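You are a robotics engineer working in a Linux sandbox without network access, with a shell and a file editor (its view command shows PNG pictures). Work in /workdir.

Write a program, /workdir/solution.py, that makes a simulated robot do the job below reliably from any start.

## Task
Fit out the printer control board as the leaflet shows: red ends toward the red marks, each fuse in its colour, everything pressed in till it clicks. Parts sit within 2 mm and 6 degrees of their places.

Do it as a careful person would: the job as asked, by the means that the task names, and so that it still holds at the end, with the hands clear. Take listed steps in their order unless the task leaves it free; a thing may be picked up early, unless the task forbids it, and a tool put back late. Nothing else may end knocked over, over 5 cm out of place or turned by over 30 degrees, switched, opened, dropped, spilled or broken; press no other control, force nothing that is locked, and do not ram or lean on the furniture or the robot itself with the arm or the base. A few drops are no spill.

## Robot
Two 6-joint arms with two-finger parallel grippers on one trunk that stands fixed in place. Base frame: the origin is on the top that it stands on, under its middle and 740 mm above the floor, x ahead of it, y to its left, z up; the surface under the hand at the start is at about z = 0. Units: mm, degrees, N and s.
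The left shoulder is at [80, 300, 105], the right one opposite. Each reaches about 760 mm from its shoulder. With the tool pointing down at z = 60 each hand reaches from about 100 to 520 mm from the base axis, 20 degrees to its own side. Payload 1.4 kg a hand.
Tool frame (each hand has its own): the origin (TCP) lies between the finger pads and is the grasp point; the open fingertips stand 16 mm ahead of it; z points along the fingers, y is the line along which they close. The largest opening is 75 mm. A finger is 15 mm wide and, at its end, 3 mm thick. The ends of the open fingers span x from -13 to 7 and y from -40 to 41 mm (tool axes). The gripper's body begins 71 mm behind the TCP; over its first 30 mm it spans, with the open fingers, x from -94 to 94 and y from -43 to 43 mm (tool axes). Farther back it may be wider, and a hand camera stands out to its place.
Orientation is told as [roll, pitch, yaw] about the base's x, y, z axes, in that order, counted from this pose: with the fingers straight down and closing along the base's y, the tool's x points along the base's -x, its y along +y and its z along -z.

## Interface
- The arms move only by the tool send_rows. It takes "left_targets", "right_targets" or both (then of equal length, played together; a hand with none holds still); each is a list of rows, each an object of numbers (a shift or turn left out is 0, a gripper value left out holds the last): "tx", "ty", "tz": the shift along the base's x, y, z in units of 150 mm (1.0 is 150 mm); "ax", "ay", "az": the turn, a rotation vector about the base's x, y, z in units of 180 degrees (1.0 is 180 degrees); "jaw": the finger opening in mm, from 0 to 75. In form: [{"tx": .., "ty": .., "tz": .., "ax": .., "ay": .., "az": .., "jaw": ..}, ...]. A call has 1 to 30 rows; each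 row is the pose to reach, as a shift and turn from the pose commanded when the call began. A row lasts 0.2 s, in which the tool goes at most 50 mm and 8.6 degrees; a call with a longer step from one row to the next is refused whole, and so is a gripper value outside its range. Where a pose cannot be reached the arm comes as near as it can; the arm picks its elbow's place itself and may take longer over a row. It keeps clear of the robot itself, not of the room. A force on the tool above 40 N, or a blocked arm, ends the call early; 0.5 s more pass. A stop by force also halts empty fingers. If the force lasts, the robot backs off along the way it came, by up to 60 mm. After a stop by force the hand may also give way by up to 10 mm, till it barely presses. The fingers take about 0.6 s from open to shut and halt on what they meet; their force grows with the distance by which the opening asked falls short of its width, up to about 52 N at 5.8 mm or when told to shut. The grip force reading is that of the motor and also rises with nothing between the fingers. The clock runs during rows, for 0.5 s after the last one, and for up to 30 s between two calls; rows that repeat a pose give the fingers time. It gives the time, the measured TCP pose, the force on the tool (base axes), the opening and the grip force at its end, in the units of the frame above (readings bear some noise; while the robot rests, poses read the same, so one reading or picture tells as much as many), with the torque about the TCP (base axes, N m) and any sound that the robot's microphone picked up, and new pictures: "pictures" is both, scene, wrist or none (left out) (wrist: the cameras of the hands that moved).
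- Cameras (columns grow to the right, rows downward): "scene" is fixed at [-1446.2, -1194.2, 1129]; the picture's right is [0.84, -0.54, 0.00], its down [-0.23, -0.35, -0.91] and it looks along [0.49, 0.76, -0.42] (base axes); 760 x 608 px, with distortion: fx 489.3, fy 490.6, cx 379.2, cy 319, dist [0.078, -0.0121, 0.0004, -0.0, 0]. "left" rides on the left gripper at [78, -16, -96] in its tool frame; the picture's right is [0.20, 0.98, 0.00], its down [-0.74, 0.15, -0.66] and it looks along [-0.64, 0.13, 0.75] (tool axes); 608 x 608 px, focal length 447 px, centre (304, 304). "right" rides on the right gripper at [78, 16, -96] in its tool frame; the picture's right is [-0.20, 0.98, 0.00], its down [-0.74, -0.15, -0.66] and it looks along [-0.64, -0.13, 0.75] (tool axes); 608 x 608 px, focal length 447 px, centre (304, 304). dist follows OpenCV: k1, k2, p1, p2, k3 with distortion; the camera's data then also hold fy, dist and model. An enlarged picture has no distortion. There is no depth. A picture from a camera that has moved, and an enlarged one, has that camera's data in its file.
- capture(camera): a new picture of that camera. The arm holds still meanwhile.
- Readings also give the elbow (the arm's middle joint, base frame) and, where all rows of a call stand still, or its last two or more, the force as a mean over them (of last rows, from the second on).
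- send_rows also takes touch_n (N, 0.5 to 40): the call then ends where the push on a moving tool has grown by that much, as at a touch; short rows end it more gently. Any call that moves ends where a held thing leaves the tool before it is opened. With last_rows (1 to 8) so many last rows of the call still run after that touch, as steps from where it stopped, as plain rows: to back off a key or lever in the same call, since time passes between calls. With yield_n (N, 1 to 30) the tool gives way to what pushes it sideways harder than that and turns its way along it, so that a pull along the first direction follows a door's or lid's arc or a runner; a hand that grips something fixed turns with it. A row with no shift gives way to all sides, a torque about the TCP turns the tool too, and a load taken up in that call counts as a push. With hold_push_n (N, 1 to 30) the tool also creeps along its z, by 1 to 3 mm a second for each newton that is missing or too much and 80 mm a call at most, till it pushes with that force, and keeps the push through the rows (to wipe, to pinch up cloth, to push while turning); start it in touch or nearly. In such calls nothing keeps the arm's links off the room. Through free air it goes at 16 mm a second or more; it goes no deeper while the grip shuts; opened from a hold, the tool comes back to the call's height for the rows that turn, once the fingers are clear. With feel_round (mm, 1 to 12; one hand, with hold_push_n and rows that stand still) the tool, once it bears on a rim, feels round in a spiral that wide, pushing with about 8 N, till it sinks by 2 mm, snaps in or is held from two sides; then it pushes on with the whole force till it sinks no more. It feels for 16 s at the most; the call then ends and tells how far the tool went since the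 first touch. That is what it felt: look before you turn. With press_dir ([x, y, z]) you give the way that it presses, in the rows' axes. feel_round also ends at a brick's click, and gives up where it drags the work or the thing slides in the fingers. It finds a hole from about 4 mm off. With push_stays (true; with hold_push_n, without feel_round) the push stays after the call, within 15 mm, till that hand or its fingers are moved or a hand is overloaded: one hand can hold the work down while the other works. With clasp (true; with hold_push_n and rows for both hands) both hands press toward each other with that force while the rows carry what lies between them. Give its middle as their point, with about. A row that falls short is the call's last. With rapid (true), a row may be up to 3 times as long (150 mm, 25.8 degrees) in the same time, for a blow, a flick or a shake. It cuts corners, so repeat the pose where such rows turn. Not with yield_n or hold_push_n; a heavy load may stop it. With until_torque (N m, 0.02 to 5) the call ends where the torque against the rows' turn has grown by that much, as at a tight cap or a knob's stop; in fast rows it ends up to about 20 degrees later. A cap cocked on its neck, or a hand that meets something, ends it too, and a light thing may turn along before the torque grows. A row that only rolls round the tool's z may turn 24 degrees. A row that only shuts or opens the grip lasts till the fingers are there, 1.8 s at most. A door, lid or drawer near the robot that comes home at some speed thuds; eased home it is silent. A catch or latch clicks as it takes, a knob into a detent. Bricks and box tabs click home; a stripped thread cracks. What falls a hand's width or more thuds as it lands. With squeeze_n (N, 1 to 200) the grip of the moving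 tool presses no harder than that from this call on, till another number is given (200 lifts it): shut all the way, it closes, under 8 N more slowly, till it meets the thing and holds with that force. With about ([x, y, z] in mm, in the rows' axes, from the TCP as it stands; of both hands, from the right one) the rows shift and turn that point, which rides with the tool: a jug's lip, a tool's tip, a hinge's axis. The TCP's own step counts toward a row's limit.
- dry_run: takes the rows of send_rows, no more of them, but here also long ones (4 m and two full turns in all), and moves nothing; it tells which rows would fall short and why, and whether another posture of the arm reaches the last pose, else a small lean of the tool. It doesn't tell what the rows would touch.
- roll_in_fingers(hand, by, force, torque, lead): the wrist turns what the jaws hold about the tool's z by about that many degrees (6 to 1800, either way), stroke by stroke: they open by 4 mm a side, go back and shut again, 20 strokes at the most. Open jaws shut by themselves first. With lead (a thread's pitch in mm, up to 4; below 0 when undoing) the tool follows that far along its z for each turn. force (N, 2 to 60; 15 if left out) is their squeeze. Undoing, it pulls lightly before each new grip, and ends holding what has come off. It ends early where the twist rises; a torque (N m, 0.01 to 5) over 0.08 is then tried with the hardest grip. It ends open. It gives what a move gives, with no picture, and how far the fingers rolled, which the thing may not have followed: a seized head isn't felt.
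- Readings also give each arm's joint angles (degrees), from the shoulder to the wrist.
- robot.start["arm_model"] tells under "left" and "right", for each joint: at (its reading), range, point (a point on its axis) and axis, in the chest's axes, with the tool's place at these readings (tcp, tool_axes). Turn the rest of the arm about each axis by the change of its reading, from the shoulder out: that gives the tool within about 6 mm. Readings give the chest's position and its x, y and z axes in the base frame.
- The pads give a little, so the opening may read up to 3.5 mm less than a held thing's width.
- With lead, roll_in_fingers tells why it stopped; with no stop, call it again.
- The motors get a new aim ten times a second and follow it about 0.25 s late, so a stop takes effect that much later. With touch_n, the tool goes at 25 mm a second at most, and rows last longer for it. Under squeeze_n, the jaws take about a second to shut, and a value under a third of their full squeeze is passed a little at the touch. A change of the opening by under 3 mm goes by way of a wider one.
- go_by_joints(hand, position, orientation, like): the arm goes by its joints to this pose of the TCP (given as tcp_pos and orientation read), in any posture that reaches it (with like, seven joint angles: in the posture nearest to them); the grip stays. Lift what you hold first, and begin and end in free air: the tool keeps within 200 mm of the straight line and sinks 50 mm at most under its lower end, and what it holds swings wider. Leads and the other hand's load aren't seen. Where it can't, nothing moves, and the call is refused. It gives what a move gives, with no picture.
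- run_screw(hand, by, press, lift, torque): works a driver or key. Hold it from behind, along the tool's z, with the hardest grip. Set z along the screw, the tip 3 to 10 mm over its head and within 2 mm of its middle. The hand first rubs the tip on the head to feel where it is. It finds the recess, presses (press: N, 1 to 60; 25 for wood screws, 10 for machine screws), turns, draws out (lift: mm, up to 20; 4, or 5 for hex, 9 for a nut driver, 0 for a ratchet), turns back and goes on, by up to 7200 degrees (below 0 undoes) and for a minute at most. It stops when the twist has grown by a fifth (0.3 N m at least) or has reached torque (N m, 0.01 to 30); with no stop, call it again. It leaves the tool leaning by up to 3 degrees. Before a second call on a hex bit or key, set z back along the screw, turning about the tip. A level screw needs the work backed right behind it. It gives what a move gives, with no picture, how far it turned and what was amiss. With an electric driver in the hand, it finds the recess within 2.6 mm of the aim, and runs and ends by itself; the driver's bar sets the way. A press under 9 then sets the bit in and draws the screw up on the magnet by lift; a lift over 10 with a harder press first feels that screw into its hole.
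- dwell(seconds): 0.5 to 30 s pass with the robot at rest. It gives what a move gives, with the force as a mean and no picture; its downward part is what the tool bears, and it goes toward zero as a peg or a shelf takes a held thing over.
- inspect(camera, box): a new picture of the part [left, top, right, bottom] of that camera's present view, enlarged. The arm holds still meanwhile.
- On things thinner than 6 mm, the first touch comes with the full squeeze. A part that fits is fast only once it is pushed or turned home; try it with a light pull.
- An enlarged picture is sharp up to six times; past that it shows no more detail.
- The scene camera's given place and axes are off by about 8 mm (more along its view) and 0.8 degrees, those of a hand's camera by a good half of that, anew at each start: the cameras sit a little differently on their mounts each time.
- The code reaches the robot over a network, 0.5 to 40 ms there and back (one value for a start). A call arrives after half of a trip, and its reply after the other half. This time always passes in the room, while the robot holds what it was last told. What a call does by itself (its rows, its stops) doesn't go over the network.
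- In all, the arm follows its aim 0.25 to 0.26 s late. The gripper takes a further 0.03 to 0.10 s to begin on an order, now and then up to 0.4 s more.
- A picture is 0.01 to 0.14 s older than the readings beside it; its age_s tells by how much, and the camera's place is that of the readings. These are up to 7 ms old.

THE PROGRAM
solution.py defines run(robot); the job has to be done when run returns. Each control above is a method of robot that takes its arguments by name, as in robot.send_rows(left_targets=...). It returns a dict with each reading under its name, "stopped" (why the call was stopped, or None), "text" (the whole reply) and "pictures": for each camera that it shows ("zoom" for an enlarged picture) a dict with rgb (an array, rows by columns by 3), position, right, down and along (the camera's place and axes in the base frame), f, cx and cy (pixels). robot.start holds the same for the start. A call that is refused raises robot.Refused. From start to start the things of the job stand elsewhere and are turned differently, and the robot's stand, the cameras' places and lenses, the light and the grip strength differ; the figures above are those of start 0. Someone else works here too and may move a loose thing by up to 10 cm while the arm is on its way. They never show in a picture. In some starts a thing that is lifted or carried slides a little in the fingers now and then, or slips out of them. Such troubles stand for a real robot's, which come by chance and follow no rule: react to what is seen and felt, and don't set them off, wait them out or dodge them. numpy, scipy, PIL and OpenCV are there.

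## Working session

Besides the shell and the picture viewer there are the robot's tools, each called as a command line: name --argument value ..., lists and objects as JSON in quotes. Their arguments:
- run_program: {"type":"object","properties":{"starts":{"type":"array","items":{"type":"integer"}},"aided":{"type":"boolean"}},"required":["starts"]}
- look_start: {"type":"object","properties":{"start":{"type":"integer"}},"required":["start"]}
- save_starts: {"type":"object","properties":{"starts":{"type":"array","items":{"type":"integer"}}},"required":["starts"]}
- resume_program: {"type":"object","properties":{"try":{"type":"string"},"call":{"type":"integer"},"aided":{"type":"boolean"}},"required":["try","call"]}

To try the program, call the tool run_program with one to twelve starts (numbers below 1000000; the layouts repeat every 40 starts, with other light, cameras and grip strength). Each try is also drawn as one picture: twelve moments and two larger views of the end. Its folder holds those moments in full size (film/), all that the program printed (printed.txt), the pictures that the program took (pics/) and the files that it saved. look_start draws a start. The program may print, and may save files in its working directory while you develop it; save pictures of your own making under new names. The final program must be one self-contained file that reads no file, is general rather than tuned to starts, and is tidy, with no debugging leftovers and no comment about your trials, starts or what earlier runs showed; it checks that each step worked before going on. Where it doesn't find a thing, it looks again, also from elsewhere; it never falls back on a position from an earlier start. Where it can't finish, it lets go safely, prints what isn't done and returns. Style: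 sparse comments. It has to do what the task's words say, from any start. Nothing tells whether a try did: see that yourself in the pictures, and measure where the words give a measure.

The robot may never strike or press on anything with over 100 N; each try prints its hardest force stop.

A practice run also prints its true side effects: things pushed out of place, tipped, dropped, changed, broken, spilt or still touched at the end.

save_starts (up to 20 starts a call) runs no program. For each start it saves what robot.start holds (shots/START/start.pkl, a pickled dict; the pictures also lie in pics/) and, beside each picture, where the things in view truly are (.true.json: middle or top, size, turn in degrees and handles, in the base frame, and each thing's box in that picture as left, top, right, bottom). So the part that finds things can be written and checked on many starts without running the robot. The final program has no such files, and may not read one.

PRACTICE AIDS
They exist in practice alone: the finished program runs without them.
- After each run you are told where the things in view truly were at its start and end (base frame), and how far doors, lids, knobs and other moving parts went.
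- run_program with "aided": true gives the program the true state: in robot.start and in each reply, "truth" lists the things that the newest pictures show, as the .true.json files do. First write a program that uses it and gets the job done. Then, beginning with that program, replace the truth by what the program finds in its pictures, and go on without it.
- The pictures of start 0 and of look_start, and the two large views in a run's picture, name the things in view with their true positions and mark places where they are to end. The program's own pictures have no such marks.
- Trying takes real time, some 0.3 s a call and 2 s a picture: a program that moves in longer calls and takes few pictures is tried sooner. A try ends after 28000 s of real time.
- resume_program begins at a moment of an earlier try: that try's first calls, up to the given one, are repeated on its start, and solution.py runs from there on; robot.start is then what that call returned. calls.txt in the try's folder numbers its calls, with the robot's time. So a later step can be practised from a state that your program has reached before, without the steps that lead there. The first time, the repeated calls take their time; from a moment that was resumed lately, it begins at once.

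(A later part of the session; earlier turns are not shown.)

```bash
cd /workdir && cat src/i_plan.py src/g_grip.py
```

```text
# ---------------------------------------------------------------- planning

RANDOM = np.random.default_rng(0)
PARK = np.array([-35.0, -25, 100, 80, 90, 0])
LEANS = np.array([rot(lean * rot(way * Z) @ X) @ rot(yaw * Z) @ DOWN for lean in (0, 14, 28, 42)
                  for way in range(0, 360, 45 if lean else 360) for yaw in range(0, 360, 15)])


def raised(T, height):
    return shifted(T, height * Z)


def eased(arm, T):
    """The pose, leant toward or away from the arm's base as little as it takes to be in reach."""
    axis = np.cross(unit(T[:3, 3] - arm.base), Z)
    options = np.array([turned(T, rot(axis * lean), T[:3, 3]) for lean in sorted(range(-30, 50, 2), key=abs)])
    return options[np.minimum(arm.solve(options)[1], 2).argmax()]


def body(arm):
    """The solids of an arm as it stands."""
    T, places = links(arm.side, arm.angles + arm.offsets)
    solids = hand_solids(T, arm.opening, arm.opening)
    for a, b in zip(places, places[1:]):
        solids.append(block((-45, -45, -45), (45, 45, np.linalg.norm(b - a) + 45)) @ inv(pose(turn_onto(Z, b - a), a)))
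    return solids


def room(arm, q, solids, opening):
    """The clearance of an arm and what it holds, for rows of joint readings."""
    T, places = links(arm.side, q + arm.offsets)
    load = np.zeros((0, 5))
    if arm.held:
        shape = arm.held.kind.shape
        grid = itertools.product(*(np.linspace(a, b, int((b - a) / 25) + 2) for a, b in zip(shape.low, shape.high)))
        load = np.array([[*apply(arm.held.T, p), 0, 0] for p in grid])
    return clearance(np.hstack([hand_spheres(T, opening, load), link_spheres(places)]), solids)


def detours(arm, q):
    """Postures by way of which an arm may leave another one, or come to it."""
    T = arm.tool(q)
    back = T @ pose(p=-70 * Z)
    options = [arm.solve(eased(arm, P)) for P in (raised(T, 50), raised(T, 110), back, raised(back, 80))]
    return [np.r_[np.clip(q[0], -60, 25), PARK[1:5], q[5]]] + [k for k, margin in options if margin > 0]


def find_way(arm, goal, solids, opening):
    """The stops on a clear way by the joints to a goal."""
    ends = np.array([arm.angles, goal])
    tips, free = arm.tool(ends)[:, :3, 3], room(arm, ends, solids, opening)

    def lack(a, b):
        q = np.linspace(a, b, int(np.abs(b - a).max() / 3) + 2)
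        away = np.linalg.norm(arm.tool(q)[:, None, :3, 3] - tips, axis=2)
        wanted = np.minimum((free + 0.15 * away).min(1), 20) - 1.5
        return max((wanted - room(arm, q, solids, opening)).max(), -arm.margin(q).min(), 0)

    knots = np.vstack([ends] + [detours(arm, q) for q in ends])
    cost, checked = 30 + np.abs(knots[:, None] - knots).max(2), set()
    while True:
        before, way = dijkstra(cost, indices=0, return_predecessors=True)[1], [1]
        while way[0]:
            way.insert(0, before[way[0]])
        fresh = set(zip(way, way[1:])) - checked
        if not fresh:
            log("way", way, [lack(*knots[[i, j]]) for i, j in zip(way, way[1:])]) if sum(cost[i, j] - 30 - np.abs(knots[i] - knots[j]).max() for i, j in zip(way, way[1:])) > 300 else 0  #dbg
            return knots[way[1:]]
        for i, j in fresh:
            cost[i, j] += 100 * lack(knots[i], knots[j])
        checked |= fresh


def viewpoints(arm, point, distance, solids, spare=20):
    """Joint readings from which the camera has a clear view of a point, and the ways in which it then looks."""
    T = pose(LEANS, point - LEANS @ apply(arm.mount, distance * unit(np.array([0, -0.28, 1]))))
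    q, margin = arm.solve(T)
    eyes = (T @ arm.mount)[:, :3, 3]
    ok = (margin > 5) & (q[:, 1] > -50) & (q[:, 2] < 145) & (eyes[:, 2] - point[2] > 0.7 * distance)
    q, eyes = q[ok], eyes[ok]
    line = point + np.linspace(30 / distance, 1, 12)[:, None] * (eyes - point)[:, None]
    screens = np.array(solids)[distances(point, solids)[:, 0] > 0]
    ok = (room(arm, q, solids, 75) > spare) & (clearance(np.dstack([line, np.full(line.shape[:2], 6)]), screens) > 0)
    return q[ok], unit(point - eyes[ok])


def strain(arm, T, opening, stroke, solids, slack=0.0, pinch=False):
    """The cost of tool poses that are entered by a stroke from above; infinite if out of reach or blocked.

    The tips may stop short by a slack. For a pinch, nothing may lie between the fingers either."""
    cost = np.full(len(T), np.inf)
    k = np.flatnonzero((T[:, 2, 2] < -0.6) & (np.abs(T[:, 2, 1]) < 0.65))
    q, margin = arm.solve(T[k])
    margin = np.minimum(margin, arm.solve(raised(T[k], stroke))[1])
    ok = margin > 1.5
    k, q, margin = k[ok], q[ok], margin[ok]
    hand = hand_spheres(raised(T, np.reshape(slack, (-1, 1)))[k], opening[k], BETWEEN[:None if pinch else 0])
    spheres = np.hstack([hand, link_spheres(links(arm.side, q)[1])])
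    free = clearance(spheres, solids, 5)
    cramped = 5 * ramp(clearance(spheres[:, spheres[0, :, 3] > 10] if len(k) else spheres, TRUNK, 24), 24, 10)
    cramped += 3 * ramp(q[:, 2], 138, 152) + ramp(margin, 10, 1.5) + ramp(free, 2.5, 0)
    cost[k] = np.where(free > 0, cramped + 3 * T[k, 2, 1] ** 2, np.inf)
    return cost


def screened(arm, T, point, solids):
    """For tool poses, whether something close to a point hides it from the camera."""
    ways = unit((T @ arm.mount)[:, :3, 3] - point)
    line = point + ways[:, None] * np.arange(8, 45, 4)[:, None]
    return clearance(np.dstack([line, np.zeros(line.shape[:2])]), solids, 1) < 0


def picking(arms, kind, T, solids):
    """The cost of taking a part up, by arm and grip."""
    tools, point = T @ kind.grips, apply(T, kind.shape.centre)
    return np.array([strain(arm, tools, kind.gapes, 14, solids, 2.5 * kind.shallow, not kind.large)
                     + kind.costs + 2.5 * screened(arm, tools, point, solids) for arm in arms])


def dragging(arms, thing, solids):
    """How to drag a part to where it can be gripped: arm, tool pose, opening and shift; or None.

    A flat part is dragged under the shut fingertips, any other one between them at whatever angle."""
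    kind, point = thing.kind, thing.point
    corners = apply(thing.sight.T, kind.shape.corners).reshape(-1, 3)
    low, high = corners[:, 2].min(), corners[:, 2].max()
    if high - low < 9:
        tip = apply(thing.sight.T, [0, 0, 11.5]) + 2 * Z
        opening, dislike = np.zeros(len(LEANS)), 8 * (1 + LEANS[:, 2, 2])
    else:
        tip = point + (high - 9 - point[2]) * Z
        body = corners[corners[:, 2] > tip[2] - 5]
        opening = 2 * np.abs((body - tip) @ LEANS[:, :, 1].T).max(0) + 8
        dislike = 20 * LEANS[:, 2, 1] ** 2 + opening / 8
    T = pose(LEANS, tip - 16 * LEANS[:, :, 2])
    start = np.array([strain(arm, T, opening, 14, solids, 2, True) + dislike + 2.5 * screened(arm, T, point, solids)
                      for arm in arms])
    outline, options = np.c_[corners[:, :2], np.full(len(corners), low + 5)], []
    for shift in (rot(way * Z) @ X * far for way in range(0, 360, 20) for far in (24, 50)):
        swept = np.vstack([outline + unit(shift) * far for far in np.arange(12, np.linalg.norm(shift) + 5, 4)])
        if distances(swept, solids).min() > 0:
            cost = picking(arms, kind, shifted(thing.sight.T, shift), solids).min() + np.linalg.norm(shift) / 40
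            for a, arm in enumerate(arms):
                k = np.argsort(start[a])[:30]
                total = cost + start[a, k] + strain(arm, shifted(T[k], shift), opening[k], 14, solids, 2)
                options.append((total.min(), arm, T[k[total.argmin()]], opening[k[total.argmin()]], shift))
    best = min(options, key=lambda option: option[0], default=[np.inf])
    return best[1:] if np.isfinite(best[0]) else None


def free_spots(world, solids):
    """Clear places on the mat or in a tray, those between the arms first."""
    points = np.array([[x, y, world.floor(np.array([x, y, 0.0]))] for x in range(140, 460, 20) for y in range(-340, 341, 20)])
    points = points[points[:, 2] < PCB]
    ring = np.array([[r * np.cos(a), r * np.sin(a), 4] for r in (8, 19, 30) for a in np.radians(range(0, 360, 30))])
    flat = distances(points[:, None] + ring, solids).min(0).reshape(len(points), -1).min(1) > 2
    points = points[flat]
    merit = np.minimum(distances(points + 45 * Z, solids).min(0), 45) - 0.05 * np.hypot(points[:, 0] - 280, points[:, 1])
    spots = []
    for point in points[np.argsort(-merit)]:
        if len(spots) < 12 and all(np.linalg.norm(point - other) > 75 for other in spots):
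            spots.append(point)
    return spots


class Routes:
    """For each arm and grip of a part, the cost of getting it seated and the next step on that way.

    The steps are to seat it, to pass it to the other hand, or to put it down for a new grip. A part
    that is in the hand adds its true grip, last in the row; the steps that failed with it cost more."""

    def __init__(self, world, arms, kind, solids, held=None, failed=()):
        self.world, self.arms, self.kind, self.solids, self.held, self.failed = world, arms, kind, solids, held, failed
        rows = [*range(len(kind.grips)), *([held.grip] if held else [])]
        self.grips, self.widths, self.gapes = kind.grips[rows], kind.widths[rows], kind.gapes[rows]
        self.costs, self.shallow = kind.costs[rows], kind.shallow[rows]
        if held:
            self.grips[-1] = inv(held.T)
        self.value = np.full((2, len(self.grips)), np.inf)
        self.steps = np.empty(self.value.shape, object)
        unsteady = 12 * self.shallow + 6 * (self.grips[:, 2, 2] > -0.77)
        for seat in (seat @ turn for seat in world.free_seats(kind) for turn in kind.turns):
            cost = [strain(arm, world.board @ seat @ self.grips, self.gapes - 3, kind.depth + 5, solids) for arm in arms]
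            self.offer("seat", cost + self.costs + unsteady, lambda a, g: seat)

    def offer(self, step, cost, target):
        cost[:, -1] += self.failed.count(step) * (3 + RANDOM.random())
        for a, g in zip(*np.nonzero(cost < self.value)):
            self.value[a, g], self.steps[a, g] = cost[a, g], (step, target(a, g))

    @cached_property
    def stations(self):
        """Poses in which the part could be put down, and the cost of each arm and grip there."""
        kind, places, costs = self.kind, [], []
        for spot in free_spots(self.world, self.solids):
            T = np.array([resting(kind.shape, down, yaw, spot[2], spot) for down in kind.rests for yaw in range(0, 360, 30)])
            if kind.large:
                line = np.c_[np.linspace(-90, 90, 10), np.zeros(10), np.full(10, 32)]
                T = T[clearance(np.array([np.c_[apply(P, line), np.full(10, 30)] for P in T]), self.solids) > 0]
            tools, n = (T[:, None] @ self.grips).reshape(-1, 4, 4), len(T)
            cost = [strain(arm, tools, np.tile(self.gapes, n), 14, self.solids, 2.5 * np.tile(self.shallow, n))
                    for arm in self.arms]
            places += list(T)
            costs.append(np.reshape(cost, (2, n, len(self.grips))))
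        places = np.reshape(places, (-1, 4, 4))
        return places, np.concatenate(costs, 1) + (places[:, 2, 2] < 0.9)[:, None]

    def by_table(self):
        places, costs = self.stations
        if len(places):
            again = (costs + (self.costs + self.value)[:, None])[..., :len(self.kind.grips)].min((0, 2))
            total = costs + again[:, None] + 4
            total += self.failed.count("put") * RANDOM.random(len(places))[:, None]
            self.offer("put", total.min(1), lambda a, g: places[total[a, :, g].argmin()])

    def by_hand(self):
        passes = self.kind.passes
        if self.held:
            passes = np.vstack([passes, self.kind.passing(self.grips[-1], self.widths[-1])])
        total = passes + self.value[::-1, None, :passes.shape[1]] + 6
        total += self.failed.count("pass") * RANDOM.random(passes.shape[1])
        self.offer("pass", total.min(2), lambda a, g: total[a, g].argmin())

    def best(self, start):
        """The index of the cheapest whole way, given the costs of starting by arm and grip; or None."""
        for widen, enough in ((self.by_table, 4.5), (self.by_hand, 6.5), (self.by_table, 10), (self.by_hand, 12)):
            if (start + self.value).min() < enough:
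                break
            widen()
        total = start + self.value
        return np.unravel_index(total.argmin(), total.shape) if np.isfinite(total.min()) else None


def lodging(world, arm, solids):
    """A pose in which the part in a hand can be let go, however it then falls; or None."""
    shape, options = arm.held.kind.shape, []
    for spot in free_spots(world, solids):
        T = pose(LEANS, spot) @ arm.held.T
        T = shifted(T, (spot - T[:, :3, :3] @ shape.centre - T[:, :3, 3]) * [1, 1, 0])
        T = raised(T, spot[2] - (shape.corners.reshape(-1, 3) @ T[:, 2, :3].T + T[:, 2, 3]).min(0)[:, None])
        tools = T @ inv(arm.held.T)
        cost = strain(arm, tools, np.full(len(T), arm.opening + 9), 14, solids, 3) - 3 * np.abs(T[:, 2, :3]).max(1)
        k = np.argsort(cost)[:40]
        cost = cost[k] + 9 * (room(arm, arm.solve(raised(tools[k], 3))[0], solids, arm.opening) < 0)
        options.append((cost.min(), T[k[cost.argmin()]]))
    cost, T = min(options, key=lambda option: option[0], default=(np.inf, None))
    return T if np.isfinite(cost) else None


def meeting(world, giver, given, taker, taken, solids):
    """A pose of a part in the air at which two arms can both hold it by their grips; or None."""
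    F = pose(Rotation.random(40000, RANDOM).as_matrix(), RANDOM.uniform([200, -200, 80], [420, 200, 240], (40000, 3)))
    F = F[((F @ given)[:, 2, 2] < 0.3) & ((F @ taken)[:, 2, 2] < 0.3)]
    hands, back = ((giver, given), (taker, taken)), pose(p=-50 * Z)
    margin = np.min([arm.solve(F @ grip @ step)[1] for arm, grip in hands for step in (np.eye(4), back)], 0)
    over = (np.abs(apply(inv(world.board), F[:, :3, 3])[:, :2]) < [125, 75]).all(1)
    merit = np.minimum(margin, 25) - 0.1 * F[:, 2, 3] - 8 * over
    for k in [k for k in np.argsort(-merit) if margin[k] > 4][:400]:
        q = [arm.solve(np.array([F[k] @ grip, F[k] @ grip @ back]))[0] for arm, grip in hands]
        a, b = (link_spheres(links(arm.side, angles[:1])[1])[0, :, :3] for (arm, _), angles in zip(hands, q))
        if (np.linalg.norm(a[:, None] - b, axis=2).min() > 150
                and min(room(arm, angles, solids, 35).min() for (arm, _), angles in zip(hands, q)) > 25):
            return F[k]
    return None


# ---------------------------------------------------------------- clearances and grips
# A solid is six outward planes. Spheres are rows of x, y, z and radius.

def block(low, high):
    return np.c_[np.vstack([np.eye(3), -np.eye(3)]), np.r_[-np.array(high, float), low]]


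def blocks(boxes, T=np.eye(4), spare=0.0):
    """The solids of posed boxes, with some mm to spare at their sides."""
    more = np.array([spare, spare, 0]) @ np.abs(T[:3, :3])
    return [block(b[:3] - b[3:6] - more, b[:3] + b[3:6] + more) @ inv(T) for b in np.array(boxes, float)]


def distances(points, solids):
    planes = np.array(solids, np.float32).transpose(1, 0, 2).reshape(-1, 4)
    d = planes[:, :3] @ points.reshape(-1, 3).T.astype(np.float32) + planes[:, 3:]
    return d.reshape(6, len(solids), -1).max(0)


def clearance(spheres, solids, enough=40.0):
    """For each set of spheres, its least distance from the solids."""
    solids, least = np.array(solids), []
    for part in np.array_split(spheres, len(spheres) // 24 + 1):
        low, high = part[..., :3].min((0, 1), initial=1e4), part[..., :3].max((0, 1), initial=-1e4)
        nearest = solids[..., :3] @ (low + high) / 2 + solids[..., 3] - np.abs(solids[..., :3]) @ (high - low) / 2
        near = nearest.max(1) < enough + spheres[..., 3].max(initial=0)
        if len(part) and near.any():
            least += list((distances(part[..., :3], solids[near]).min(0).reshape(len(part), -1) - part[..., 3]).min(1))
        else:
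            least += [enough] * len(part)
    return np.minimum(least, enough)


def hand_cover():
    """Spheres over the shut hand, each with the side to which it opens."""
    rows = []
    for z in (16, 14.5, 10, 5, -1, -8, -16, -25, -35, -45, -54, -62):
        x0, x1, inner, outer = (np.interp(-z, -FINGER[:, 0], FINGER[:, k]) for k in range(1, 5))
        places = [(x, outer) for x in np.linspace(x0, x1, int((x1 - x0) / (9 - 0.17 * z)) + 2)]
        rows += [[x, s * y, z, 0.05 * (16 - z), s] for s in SIDES for x, y in places + [(x0, inner), (x1, inner)]]
    rows += [[x, y, -88, 22, 0] for x in (-78, -44, -10) for y in (-36, -12, 12, 36)]
    rows += [[82, s * 14, -104, 28, 0] for s in SIDES] + [[40, 0, -118, 26, 0]]
    return np.array(rows + [[-44, 0, z, 40, 0] for z in (-125, -165)])


COVER = hand_cover()
BETWEEN = np.array([[x, 0, 14.5, 0, s] for x in FINGER[1, 1:3] for s in np.linspace(-0.75, 0.75, 7)])


def hand_spheres(T, opening, load=np.zeros((0, 5))):
    """The spheres of the hand and its load, for tool poses with their openings."""
    cover = np.vstack([COVER, load])
    local = cover[:, :3] + (np.ones(len(T)) * opening)[:, None, None] / 2 * cover[:, 4:] * Y
    points = local @ T[:, :3, :3].transpose(0, 2, 1) + T[:, None, :3, 3]
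    return np.concatenate([points, np.broadcast_to(cover[:, 3:4], points.shape[:2] + (1,))], 2)


def link_spheres(places):
    """The spheres of wrist and forearm, for rows of joint places."""
    points = np.array([[0, 0, 0, 1], [0, 0, 1, 0], [0, 0.25, 0.75, 0], [0, 0.5, 0.5, 0]]) @ places
    return np.concatenate([points, np.full(points.shape[:2] + (1,), 45.0)], 2)


def hand_solids(T, least, most):
    """The room that a hand takes while its opening lies between two values."""
    solids = [block((-97, -55, -102), (10, 55, -64)), block((30, -38, -130), (108, 38, -80)),
              block((-80, -36, -215), (30, 36, -100))]
    for s, (a, b) in itertools.product(SIDES, zip(FINGER, FINGER[1:])):
        planes = [[0, 0, 1, -a[0]], [0, 0, -1, b[0]]]
        for k, normal, sign, base in ((1, -X, -1, 0), (2, X, 1, 0), (3, -s * Y, -1, least / 2), (4, s * Y, 1, most / 2)):
            slope = sign * (b[k] - a[k]) / (b[0] - a[0])
            planes.append(np.r_[normal - slope * Z, slope * a[0] - sign * (a[k] + base)] / np.hypot(1, slope))
        solids.append(np.array(planes))
    return [solid @ inv(T) for solid in solids]


def grips_at(tip, way, across):
    """Tool poses that close along an axis with the fingertips reaching a point, at various leans."""
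    corners = np.array([[x, 0, z] for z, x0, x1, _, _ in FINGER[:2] for x in (x0, x1)])
    for lean, s in itertools.product((0, 12, -12, 24, -24, 36, -36, 46, -46), SIDES):
        R = rot(lean * across) @ frame(np.cross(s * across, way), s * across, way)
        depth = corners @ R.T @ way
        weight = np.exp(depth / 2.5)
        lead = R @ (weight @ corners / weight.sum())
        yield lean, pose(R, tip - lead - way * (depth.max() - lead @ way))


class Kind:
    """A kind of part: its shape, its seats on the board, and the grips that hold it.

    A site is: where the fingertips reach, the way they point, the axis and the width they close
    on, how much it is disliked, and whether it is so shallow that the tips go down to the table."""

    def __init__(self, name, boxes, colour, seats, lift, depth, symmetric, rests, sites):
        self.name, self.colour, self.depth, self.symmetric, self.rests = name, colour, depth, symmetric, rests
        self.boxes = [b for b in boxes if b[6] != GOLD]
        self.large = max(b[3] for b in boxes) > 50
        self.shape = shape = Shape(boxes, 2.0 if self.large else 0.7)
        self.reaches = (9, 6, 4, 3, 2, 1.2) if self.large else (2.5, 2, 1.5, 1, 0.6)
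        self.bounds = [(*shape.centre, *(shape.high - shape.low) / 2)]
        self.seats = [pose(p=(x, y, PCB + lift)) for x, y in seats]
        self.turns = [np.eye(4), pose(rot(180 * Z))][:1 + symmetric]
        rows = [(G, width, dislike + (lean / 30) ** 2 * (1.2 if shallow else 0.4), shallow)
                for tip, way, across, width, dislike, shallow in sites
                for lean, G in grips_at(np.array(tip, float), way, across)]
        grips, widths, costs, shallow = map(np.array, zip(*rows))
        ok = clearance(hand_spheres(grips, widths) * [1, 1, 1, 0], blocks(self.boxes)) > -0.3
        self.grips, self.widths, self.costs, self.shallow = grips[ok], widths[ok], costs[ok], shallow[ok]
        self.gapes = np.maximum(self.widths + 8, [self.span(grip) + 7 for grip in self.grips])

    def span(self, grip):
        """How wide the part is between the fingers and just past their tips."""
        x, y, z = apply(inv(grip), self.shape.point).T
        return 2 * np.abs(y[(np.abs(x) < 8) & (z < 18.5)]).max(initial=0)

    def alike(self, g):
        """Which grips are much like one of them."""
        return (self.widths == self.widths[g]) & (self.grips[:, :3, 2] @ self.grips[g, :3, 2] > 0.95)

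    def passing(self, grip, width):
        """How awkward it is to pass the part from a grip to each grip of the other hand."""
        cost = np.full(len(self.grips), np.inf)
        some = self.grips[:, :3, 2] @ grip[:3, 2] < 0.45
        grips, widths, giver = self.grips[some], self.widths[some], hand_solids(grip, width, width + 6)
        room = np.minimum(*(clearance(hand_spheres(grips, widths + more), giver) for more in (0, 9)))
        cost[some] = np.where(room > 1.0, 2 * ramp(room, 4, 1) + self.costs[some], np.inf)
        return cost

    @cached_property
    def passes(self):
        return np.array([self.passing(grip, width) for grip, width in zip(self.grips, self.widths)])


def both(*sites):
    """Sites together with their images under a half turn about z."""
    half = np.array([-1, -1, 1])
    return list(sites) + [(tip * half, way * half, *rest) for tip, way, *rest in sites]


def make_kinds():
    driver = [((0, -1, 12), -Z, X, 10.3, 0, False), ((0, -1, 15.5), -Z, X, 10.3, 0.7, False),
              ((0, 1.2, 11.8), -Z, Y, 18.4, 0.7, False),
              ((0, 0, 13), Z, Y, 20.6, 1, False), ((0, 0, 11), Z, X, 15.5, 1, False)]
    driver += [((-s, 1.2, 17.8), -s * X, Y, 18.4, 0.8, False) for s in SIDES]
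    driver += both(((-2, 0, 8), -X, Y, 20.6, 0.5, False), ((-1, 0, 12.5), -X, Y, 20.6, 1, False),
                   ((0, -2, 7), -Y, X, 15.5, 1, False),
                   ((-2, 0, 11), -X, Z, 22, 4, False), ((0, -2, 11), -Y, Z, 22, 4, False))
    fuse = [((0, 0, 11.5), -Z, X, 5, 0, False), ((0, 0, 14.5), -Z, X, 5, 0.7, False),
            ((0, 0, 11.5), -Z, Y, 19.1, 1, False), ((0, 0, 12), Z, Y, 19.1, 1, False), ((0, 0, 12), Z, X, 5, 1, False)]
    fuse += both(((-1, 0, 7), -X, Y, 19.1, 0, True), ((-1, 0, 12), -X, Y, 19.1, 0.3, True),
                 ((0, 0, 6), -Y, X, 5, 1, False), ((0, 0, 12), -Y, X, 5, 1, False), ((-1, 0, 9.5), -X, Z, 19, 4, True))
    terminal = [((0, 0, z), -Z, axis, width, cost + (z > 15) / 2, False)
                for z in (13, 17) for axis, width, cost in ((Y, 13.1, 0), (X, 20.3, 0.3))]
    terminal += [((0, 0, 15), Z, Y, 13.1, 1, False), ((0, 0, 15), Z, X, 20.3, 1, False)]
    terminal += both(((0, -2, 9), -Y, X, 20.3, 0.5, False), ((-2, 0, 9), -X, Y, 13.1, 0.5, False),
                     ((0, -2, 11.5), -Y, Z, 23.1, 3, False), ((-2, 0, 11.5), -X, Z, 23.1, 3, False))
    module = [((0, 0, 6.9), -Z, Y, 27, 0, False), ((0, -2, 10.6), -Z, X, 13.2, 0.5, False),
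              ((0, 0, 7.2), -Z, X, 22.6, 1.8, False),
              ((0, 0, 12), Z, X, 22.6, 1, False), ((0, 0, 12), Z, Y, 27, 1, False)]
    module += both(((0, 0, 7), -X, Y, 27, 1, False), ((0, 0, 7), -Y, X, 22.6, 1, False),
                   ((0, 0, 7.3), -X, Z, 14.6, 4, False), ((0, 0, 7.3), -Y, Z, 14.6, 4, False))
    bridge = [((0, 0, 20), -Z, Y, 44, 0, False)]
    bridge += both(((70, 0, 42), Z, Y, 44, 3, False), ((74, 0, 32), -Y, Z, 4, 3, False), ((-74, 0, 32), -Y, Z, 4, 3, False))
    return [Kind("stepper driver", driver_boxes(), BLUE, [(k * 33, 22) for k in range(-2, 3)], 2.5, 6, False,
                 [-Z, unit(0.2 * Z + X), unit(0.2 * Z - X)], driver),
            Kind("blue fuse", fuse_boxes(BLUE), BLUE, [(-46, -27)], 2, 6.5, True, [X, -X], fuse),
            Kind("red fuse", fuse_boxes(RED), RED, [(-78, -27)], 2, 6.5, True, [X, -X], fuse),
            Kind("terminal block", terminal_boxes(), GREEN, [(-8, -30), (31, -30)], 0.5, 8, True, [-Z, Y, -Y], terminal),
            Kind("wireless module", module_boxes(), RED, [(74, -26)], 1.5, 7, False, [-Z], module),
            Kind("fan bridge", bridge_boxes(), TEAL, [(0, 22)], 0, 12, True, [-Z], bridge)]
```

```bash
cd /workdir && cat src/e_arm.py src/h_world.py src/c_parts.py
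```

```text
class Picture:
    """A hand camera's picture. Its pose follows the arm's calibration."""

    def __init__(self, data, arm):
        self.rgb, self.size = np.ascontiguousarray(data["rgb"]), len(data["rgb"])
        self.f, self.c = float(data["f"]), np.array([data["cx"], data["cy"]], float) - 0.5
        self.arm, self.angles, self.opening = arm, arm.angles, arm.opening

    @property
    def T(self):
        return self.arm.placed(tuple(self.angles))[0]

    @property
    def back(self):
        return self.arm.placed(tuple(self.angles))[1]

    @cached_property
    def smooth(self):
        return cv2.GaussianBlur(self.rgb * self.arm.balance, (0, 0), 0.7)

    @cached_property
    def maps(self):
        return colour_maps(self.smooth)

    @cached_property
    def hidden(self):
        """The pixels that the hand itself covers."""
        mask = np.zeros((self.size, self.size), np.uint8)
        for outline in finger_outlines(self, inv(self.arm.mount), self.opening):
            cv2.fillConvexPoly(mask, outline.clip(-1e5, 1e5).round().astype(np.int32), 1)
        mask[max(0, int(self.c[1] + 0.32 * self.f)):] = 1
        return grow(mask, 1 + self.f / 400)

    def trim(self):
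        """Free what can be computed again."""
        for name in ("smooth", "maps", "hidden"):
            self.__dict__.pop(name, None)

    def project(self, points):
        return self.f * points[..., :2] / np.maximum(points[..., 2:], 1.0) + self.c

    def pixel(self, points):
        return self.project(apply(self.back, points))

    def ray(self, uv):
        uv = np.asarray(uv, float)
        return unit(np.concatenate([(uv - self.c) / self.f, np.ones(uv.shape[:-1] + (1,))], -1))

    def point(self, uv, z):
        """Where the rays through pixels come down to a height."""
        d = self.ray(uv) @ self.T[:3, :3].T
        return self.T[:3, 3] + d * (z - self.T[2, 3]) / np.minimum(d[..., 2:], -0.05)

    def sees(self, uv, border=3):
        ok = ((uv > border) & (uv < self.size - 1 - border)).all(-1)
        at = uv[ok].round().astype(int)
        ok[ok] = self.hidden[at[:, 1], at[:, 0]] == 0
        return ok

    def drawing(self, shape, T):
        return shape.draw(self.back @ T, self.project, self.size)

    def hide(self, shape, T):
        self.hidden |= grow(self.drawing(shape, T) > 0, 1 + self.f / 400)


def grow(mask, radius):
    return cv2.dilate(mask.astype(np.uint8), np.ones((2 * int(radius) + 1,) * 2))


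class Arm:
    """One arm with its camera. Poses are true ones: the readings with the joints' offsets added."""

    def __init__(self, robot, name):
        self.robot, self.name, self.side = robot, name, 1 if name == "left" else -1
        self.base = np.array([60.0, 300.0 * self.side, 0.0])
        self.lag, self.balance = np.zeros(6), np.ones(3, np.float32)
        self.held, self.clicked, self.barred = None, False, []
        self.read(robot.start)
        camera = robot.start["pictures"][name]
        self.seat = inv(self.reading) @ pose(frame(camera["right"], camera["down"], camera["along"]), camera["position"])
        self.adjust(np.zeros(9))

    def adjust(self, errors):
        """Take on six joint offsets and the camera's turn on its seat."""
        self.errors, self.offsets, self.mount = errors, errors[:6], self.seat @ pose(rot(errors[6:]))

        @lru_cache(64)
        def placed(angles):
            T = links(self.side, angles + self.offsets)[0] @ self.mount
            return T, inv(T)

        self.placed = placed

    def read(self, reply):
        R = Rotation.from_euler("xyz", reply[self.name + "_orientation"], degrees=True).as_matrix() @ DOWN
        self.reading = pose(R, reply[self.name + "_tcp_pos"])
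        self.angles = joints(self.side, self.reading)[0]
        self.force = np.array(reply[self.name + "_ft_force"], float)  #dbg
        self.opening = float(reply[self.name + "_grip_width"])
        self.stopped = reply.get("stopped")  #dbg
        for sound in re.findall("snap|click|pop", " ".join(re.findall("heard:.*", reply.get("text", "")))):
            self.clicked = sound != "pop"

    @property
    def T(self):
        return self.tool(self.angles)

    def tool(self, q):
        return links(self.side, q + self.offsets)[0]

    def solve(self, T):
        """Joint readings for tool poses, and their margins."""
        q = joints(self.side, T)[0] - self.offsets
        return q, self.margin(q)

    def margin(self, q):
        """How many degrees joint readings stay inside their ranges and away from postures that were refused."""
        return np.min([np.minimum(q - LOW, HIGH - q).min(-1), q[..., 2] - 27]
                      + [np.abs(q - other).max(-1) - 10 for other in self.barred], 0)

    def play(self, path, jaw=None, **options):
        """Send readings to reach, one a row. Tells whether they all ran."""
        origin = self.reading
        for first in range(0, len(path), 30):
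            rows = []
            for T in path[first:first + 30]:
                values = np.r_[(T[:3, 3] - origin[:3, 3]) / 150, rotvec(T[:3, :3] @ origin[:3, :3].T) / 180]
                rows.append(dict(zip(("tx", "ty", "tz", "ax", "ay", "az"), values.tolist())))
                if jaw is not None:
                    rows[-1]["jaw"] = float(np.clip(jaw, 0, 75))
            reply = self.robot.send_rows(**{self.name + "_targets": rows}, **options)
            self.read(reply)
            if refused := re.search(r"row (\d+): the arm would meet the robot", reply["text"]):
                self.barred.append(joints(self.side, path[first + int(refused[1]) - 1])[0])
            if reply["stopped"] or "out of reach" in reply["text"]:
                self.lag = np.zeros(6)
                return False
            origin = T
        self.lag = np.clip(self.lag + joints(self.side, origin)[0] - self.angles, -PLAY, PLAY)
        return True

    def line(self, goal, step=25.0, **options):
        """Move the tool straight to a pose, allowing for the joints' friction."""
        q = self.solve(goal)[0]
        q = q + ramp(np.abs(q - self.angles), 0.03, 0.15) * (np.sign(q - self.angles) * PLAY - self.lag)
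        goal = links(self.side, q.clip(LOW + 0.3, HIGH - 0.3))[0]
        far, turn = gap(self.reading, goal)
        n = int(max(far / step, turn / 6)) + 1
        return self.play([blend(self.reading, goal, (k + 1) / n) for k in range(n)], **options)

    def lower(self, goal, enough):
        """Go down to a pose. Tells whether a touch left it no higher than some mm above it."""
        for _ in range(2):  # friction may pass for a touch
            if self.line(goal, step=5, touch_n=10) or self.T[2, 3] - goal[2, 3] < enough:
                return True
        return False

    def settle(self, goal, tolerance, way=Z):
        """Close in on a pose till the fingertips are within a tolerance of it, or thrice that along a way."""
        for _ in range(4):
            miss = apply(self.T, 16 * Z) - apply(goal, 16 * Z)
            if np.linalg.norm(miss - 0.67 * way * (miss @ way)) < tolerance and gap(self.T, goal)[1] < 0.4 + tolerance:
                break
            if not self.line(goal):
                return False
        return True

    def swing(self, stops, **options):
        """Move through rows of joint readings."""
        path, q, s = [], self.angles, np.linspace(0, 1, 41)
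        for goal in stops:
            fine = links(self.side, q + s[:, None] * (goal - q))[0]
            rows = np.cumsum([0] + [max(far / 40, turn / 7.5, 1e-6) for far, turn in map(gap, fine, fine[1:])])
            marks = np.interp(np.linspace(0, rows[-1], int(rows[-1]) + 2)[1:], rows, s)
            path += list(links(self.side, q + marks[:, None] * (goal - q))[0])
            q = goal
        return self.play(path, **options)

    def press(self, force, **options):
        return self.play([self.reading] * 5, hold_push_n=force, press_dir=[0, 0, -1], **options)

    def jaws(self, opening):
        return self.play([self.reading], jaw=opening)

    def look(self):
        return Picture(self.robot.capture(camera=self.name)["pictures"][self.name], self)

    def zoom(self, point, radius):
        """An enlarged picture of what lies within a radius of a point."""
        p = apply(inv(self.T @ self.mount), point)
        half = int(np.clip(447 * radius / max(p[2], 1), 51, 304))
        u, v = np.clip(304 + 447 * p[:2] / max(p[2], 1), half, 608 - half).astype(int).tolist()
        reply = self.robot.inspect(camera=self.name, box=[u - half, v - half, u + half, v + half])
        return Picture(reply["pictures"]["zoom"], self)


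# ---------------------------------------------------------------- what stands on the bench

TRAY_FLOOR = 6.0
TRUNK = [block((-55, -50, 0), (52, 50, 50)), block((-120, -36, 0), (36, 36, 700))] + [
    block((15, 300 * s - 45, 0), (105, 300 * s + 45, 150)) for s in SIDES]


def rim(trays, point):
    """How far a point lies outside the lip of the nearest tray, and the way out."""
    options = []
    for T in trays:
        p = apply(inv(T), point)
        k = (np.abs(p) - TRAY.high)[:2].argmax()
        options.append((abs(p[k]) - TRAY.high[k], np.sign(p[k]) * T[:3, k]))
    return min(options, key=lambda option: option[0], default=(np.inf, X))


class Thing:
    """A loose part. Once seen from close by, it has a kind, a pose, and the trays as they showed beside it."""

    def __init__(self, point, colours):
        self.point, self.colours, self.kind, self.sight, self.trays = point, set(colours), None, None, []

    def seen(self, kind, sight):
        self.kind, self.sight, self.point = kind, sight, apply(sight.T, kind.shape.centre)

    def solids(self):
        if self.kind:
            return blocks(self.kind.boxes if self.kind.large else self.kind.bounds, self.sight.T, 2.5)
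        x, y, _ = self.point
        reach, height = (100, 55) if TEAL in self.colours else (15, 30)
        return [block((x - reach, y - reach, 0), (x + reach, y + reach, height))]


class World:
    def __init__(self):
        self.board, self.leaflet, self.trays, self.things = None, None, [], []
        self.seated, self.shape = [], BOARD

    def free_seats(self, kind):
        taken = [T[:3, 3] for other, T in self.seated if other is kind]
        return [seat for seat in kind.seats if all(np.linalg.norm(seat[:3, 3] - p) > 1 for p in taken)]

    def set_seated(self, seated):
        """Note which parts sit on the board; they become part of its shape."""
        self.seated = seated
        self.shape = Shape(board_boxes() + [(*apply(T, b[:3]), *b[3:]) for kind, T in seated for b in kind.boxes], 1.5)

    def floor(self, point):
        if (np.abs(apply(inv(self.board), point)[:2]) < [105, 55]).all():
            return PCB + 4
        return TRAY_FLOOR * (rim(self.trays, point)[0] < 0)

    def stand(self):
        """The leaflet on its stand."""
        wedge = block((-5, -218, 0), (300, 218, 275))
        wedge[5] = [-np.sin(LEAN), 0, np.cos(LEAN), -6]
        return wedge @ inv(self.leaflet)

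    def solids(self, without=None):
        """Everything in the way. Beyond the things of the job the bench is taken to be cluttered."""
        places = [T[:3, 3] + s * 145 * Y for T in self.trays for s in SIDES] + [t.point for t in self.things if t.kind]
        ys = [p[1] for p in places] + [-300, 300]
        solids = [block((-999, -1500, -99), (1500, 1500, 0)), self.stand(),
                  block((self.leaflet[0, 3] + 190, -1500, 0), (1500, 1500, 999)),
                  block((-999, max(ys) + 95, 0), (999, 1500, 60)), block((-999, -1500, 0), (999, min(ys) - 95, 80))]
        solids += TRUNK + blocks([box(NONE, (76, 204, 4), 0, 60, 300 * s) for s in SIDES])
        for T in without and without.trays or self.trays:
            rims = [box(PINK, (4, 290, 13), 0, s * 108) for s in SIDES] + [box(PINK, (220, 4, 13), 0, y=s * 143) for s in SIDES]
            nests = [box(PINK, (24, w, 11), 0, -50, 100 - 50 * k) for k, w in enumerate((8, 8, 14, 14, 26))]
            if T[1, 3] > self.board[1, 3]:
                nests = [box(PINK, (24, 24, 11), 0, 45 - 90 * (k % 2), 90 - 45 * k) for k in range(5)]
            solids += blocks([box(PINK, (220, 290, TRAY_FLOOR), 0)], T) + blocks(rims + nests, T, 1.5)
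        solids += blocks([box(NONE, (215, 115, PCB - 1), 0)], self.board, 2.5)
        solids += blocks([b for b in board_boxes() if b[5] > 0.5], self.board)
        for kind, T in self.seated:
            solids += blocks(kind.boxes if kind.large else kind.bounds, self.board @ T)
        return solids + [solid for thing in self.things if thing is not without for solid in thing.solids()]

    def known(self):
        """The large shapes with their poses."""
        return [(self.shape, self.board)] + [(t.kind.shape, t.sight.T) for t in self.things if t.kind and t.kind.large]

    def note(self, pics):
        """Add the coloured patches in pictures that are no known thing."""
        groups = []
        for pic in pics:
            patches = list(loose_patches(pic, self.known()))
            patches += [(point, {TEAL}) for _, area, point in blobs(pic, coloured(pic, TEAL), 30)
                        if area > 700 and self.floor(point) < PCB]
            for point, colours in patches:
                ray = point + np.linspace(0, 0.6, 12)[:, None] * (pic.T[:3, 3] - point)
                if point[0] < 40 or distances(ray, [self.stand()]).min() < 2:
                    continue
                near = [g for g in groups if (TEAL in g[0][1]) == (TEAL in colours)
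                        and np.linalg.norm(g[0][0] - point) < (200 if TEAL in colours else 24)]
                if near:
                    near[0].append((point, colours))
                else:
                    groups.append([(point, colours)])
            pic.trim()
        for group in groups:
            thing = Thing(np.mean([p for p, _ in group], 0), set.union(*(c for _, c in group)))
            reach = 100 if TEAL in thing.colours else 20
            if not any((TEAL in t.colours) == (TEAL in thing.colours) and np.linalg.norm((t.point - thing.point)[:2]) < reach
                       for t in self.things):
                self.things.append(thing)


# ---------------------------------------------------------------- the board and its parts
# A part's origin lies under the middle of its pins, its red end toward +y. The board's lies on the table.

PCB = 39.6
LEAN = np.radians(63)  # of the leaflet
SIDES = (-1, 1)


def pins(x, z0=0.0, height=6.0):
    return [box(GOLD, (0.6, 0.6, height), z0, s * x, (k - 3.5) * 2.54) for s in SIDES for k in range(8)]


def driver_boxes():
    return ([box(PALE, (15.3, 17.0, 1.6), 8.4, y=-1.65), box(RED, (15.5, 3.5, 1.8), 8.3, y=8.6, bevel=0.1),
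             box(RED, (9.0, 3.6, 5.4), 10.0, y=8.6, bevel=0.4), box(BLUE, (10.3, 14.0, 3.2), 10.0, y=-1.0, bevel=0.1)]
            + [box(BLUE, (0.95, 14.0, 8.8), 13.2, k * 2.34, -1.0, 0.15) for k in range(-2, 3)]
            + [box(DARK, (2.4, 20.2, 2.4), 6.0, s * 6.35) for s in SIDES] + pins(6.35))


def fuse_boxes(colour):
    return ([box(colour, (5.0, 19.1, 2.0), 17.0, bevel=0.4), box(colour, (3.9, 18.9, 10.5), 6.5, bevel=0.5)]
            + [box(PALE, (0.8, 5.15, 6.5), 0.0, y=s * 4.65) for s in SIDES])


def terminal_boxes():
    return ([box(GREEN, (20.3, 13.0, 15.0), 8.0, bevel=0.6), box(GREEN, (19.7, 7.6, 8.0), 0.0, bevel=0.3)]
            + [box(DARK, (3.2, 0.1, 4.0), 12.0, (k - 1.5) * 5.08, s * 6.52) for k in range(4) for s in SIDES]
            + [box(PALE, (3.1, 3.1, 0.1), 23.0, (k - 1.5) * 5.08) for k in range(4)])


def module_boxes():
    return ([box(DARK, (22.4, 23.4, 1.6), 8.4, y=-1.7), box(RED, (22.6, 3.5, 1.8), 8.3, y=11.75),
             box(PALE, (13.2, 18.0, 4.6), 10.0, y=-2.0, bevel=0.5)]
            + [box(DARK, (2.5, 20.3, 2.4), 6.0, s * 9.0) for s in SIDES] + pins(9.0))


def bridge_boxes():
    return ([box(TEAL, (206, 44, 4), 30, bevel=0.2)]
            + [box(TEAL, (14, 44, 30), 0, s * 96, bevel=0.2) for s in SIDES]
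            + [box(DARK, (40, 40, 10), 34, s * 40, bevel=1.5) for s in SIDES])


def board_boxes():
    boxes = [box(GREEN, (210, 104, 1.6), PCB - 1.6), box(DARK, (14, 14, 1.6), PCB, 11, -7),
             box(RED, (8.1, 22.1, 8.5), PCB, -78, -27, 0.2), box(BLUE, (8.1, 22.1, 8.5), PCB, -46, -27, 0.2)]
    for x, y, half, mark, ahead in [(k * 33, 22, 6.35, 18, 16.5) for k in range(-2, 3)] + [(74, -26, 9, 22, 18.6)]:
        boxes += [box(DARK, (5.2, 23.2, 8.5), PCB, x + s * half, y, 0.1) for s in SIDES]
        boxes += [box(RED, (mark, 5.6, 0.1), PCB, x, y + ahead)]
    boxes += [box(GREEN, (24.5, 12.5, 8.5), PCB, x, -30, 0.2) for x in (-8, 31)]
    boxes += [box(GOLD, (6, 6, 13), PCB, s * 96, 22, 2.9) for s in SIDES]
    return boxes + [box(NONE, (6, 6, 7), PCB, (k - 1.5) * 33, 45) for k in range(4)]
```

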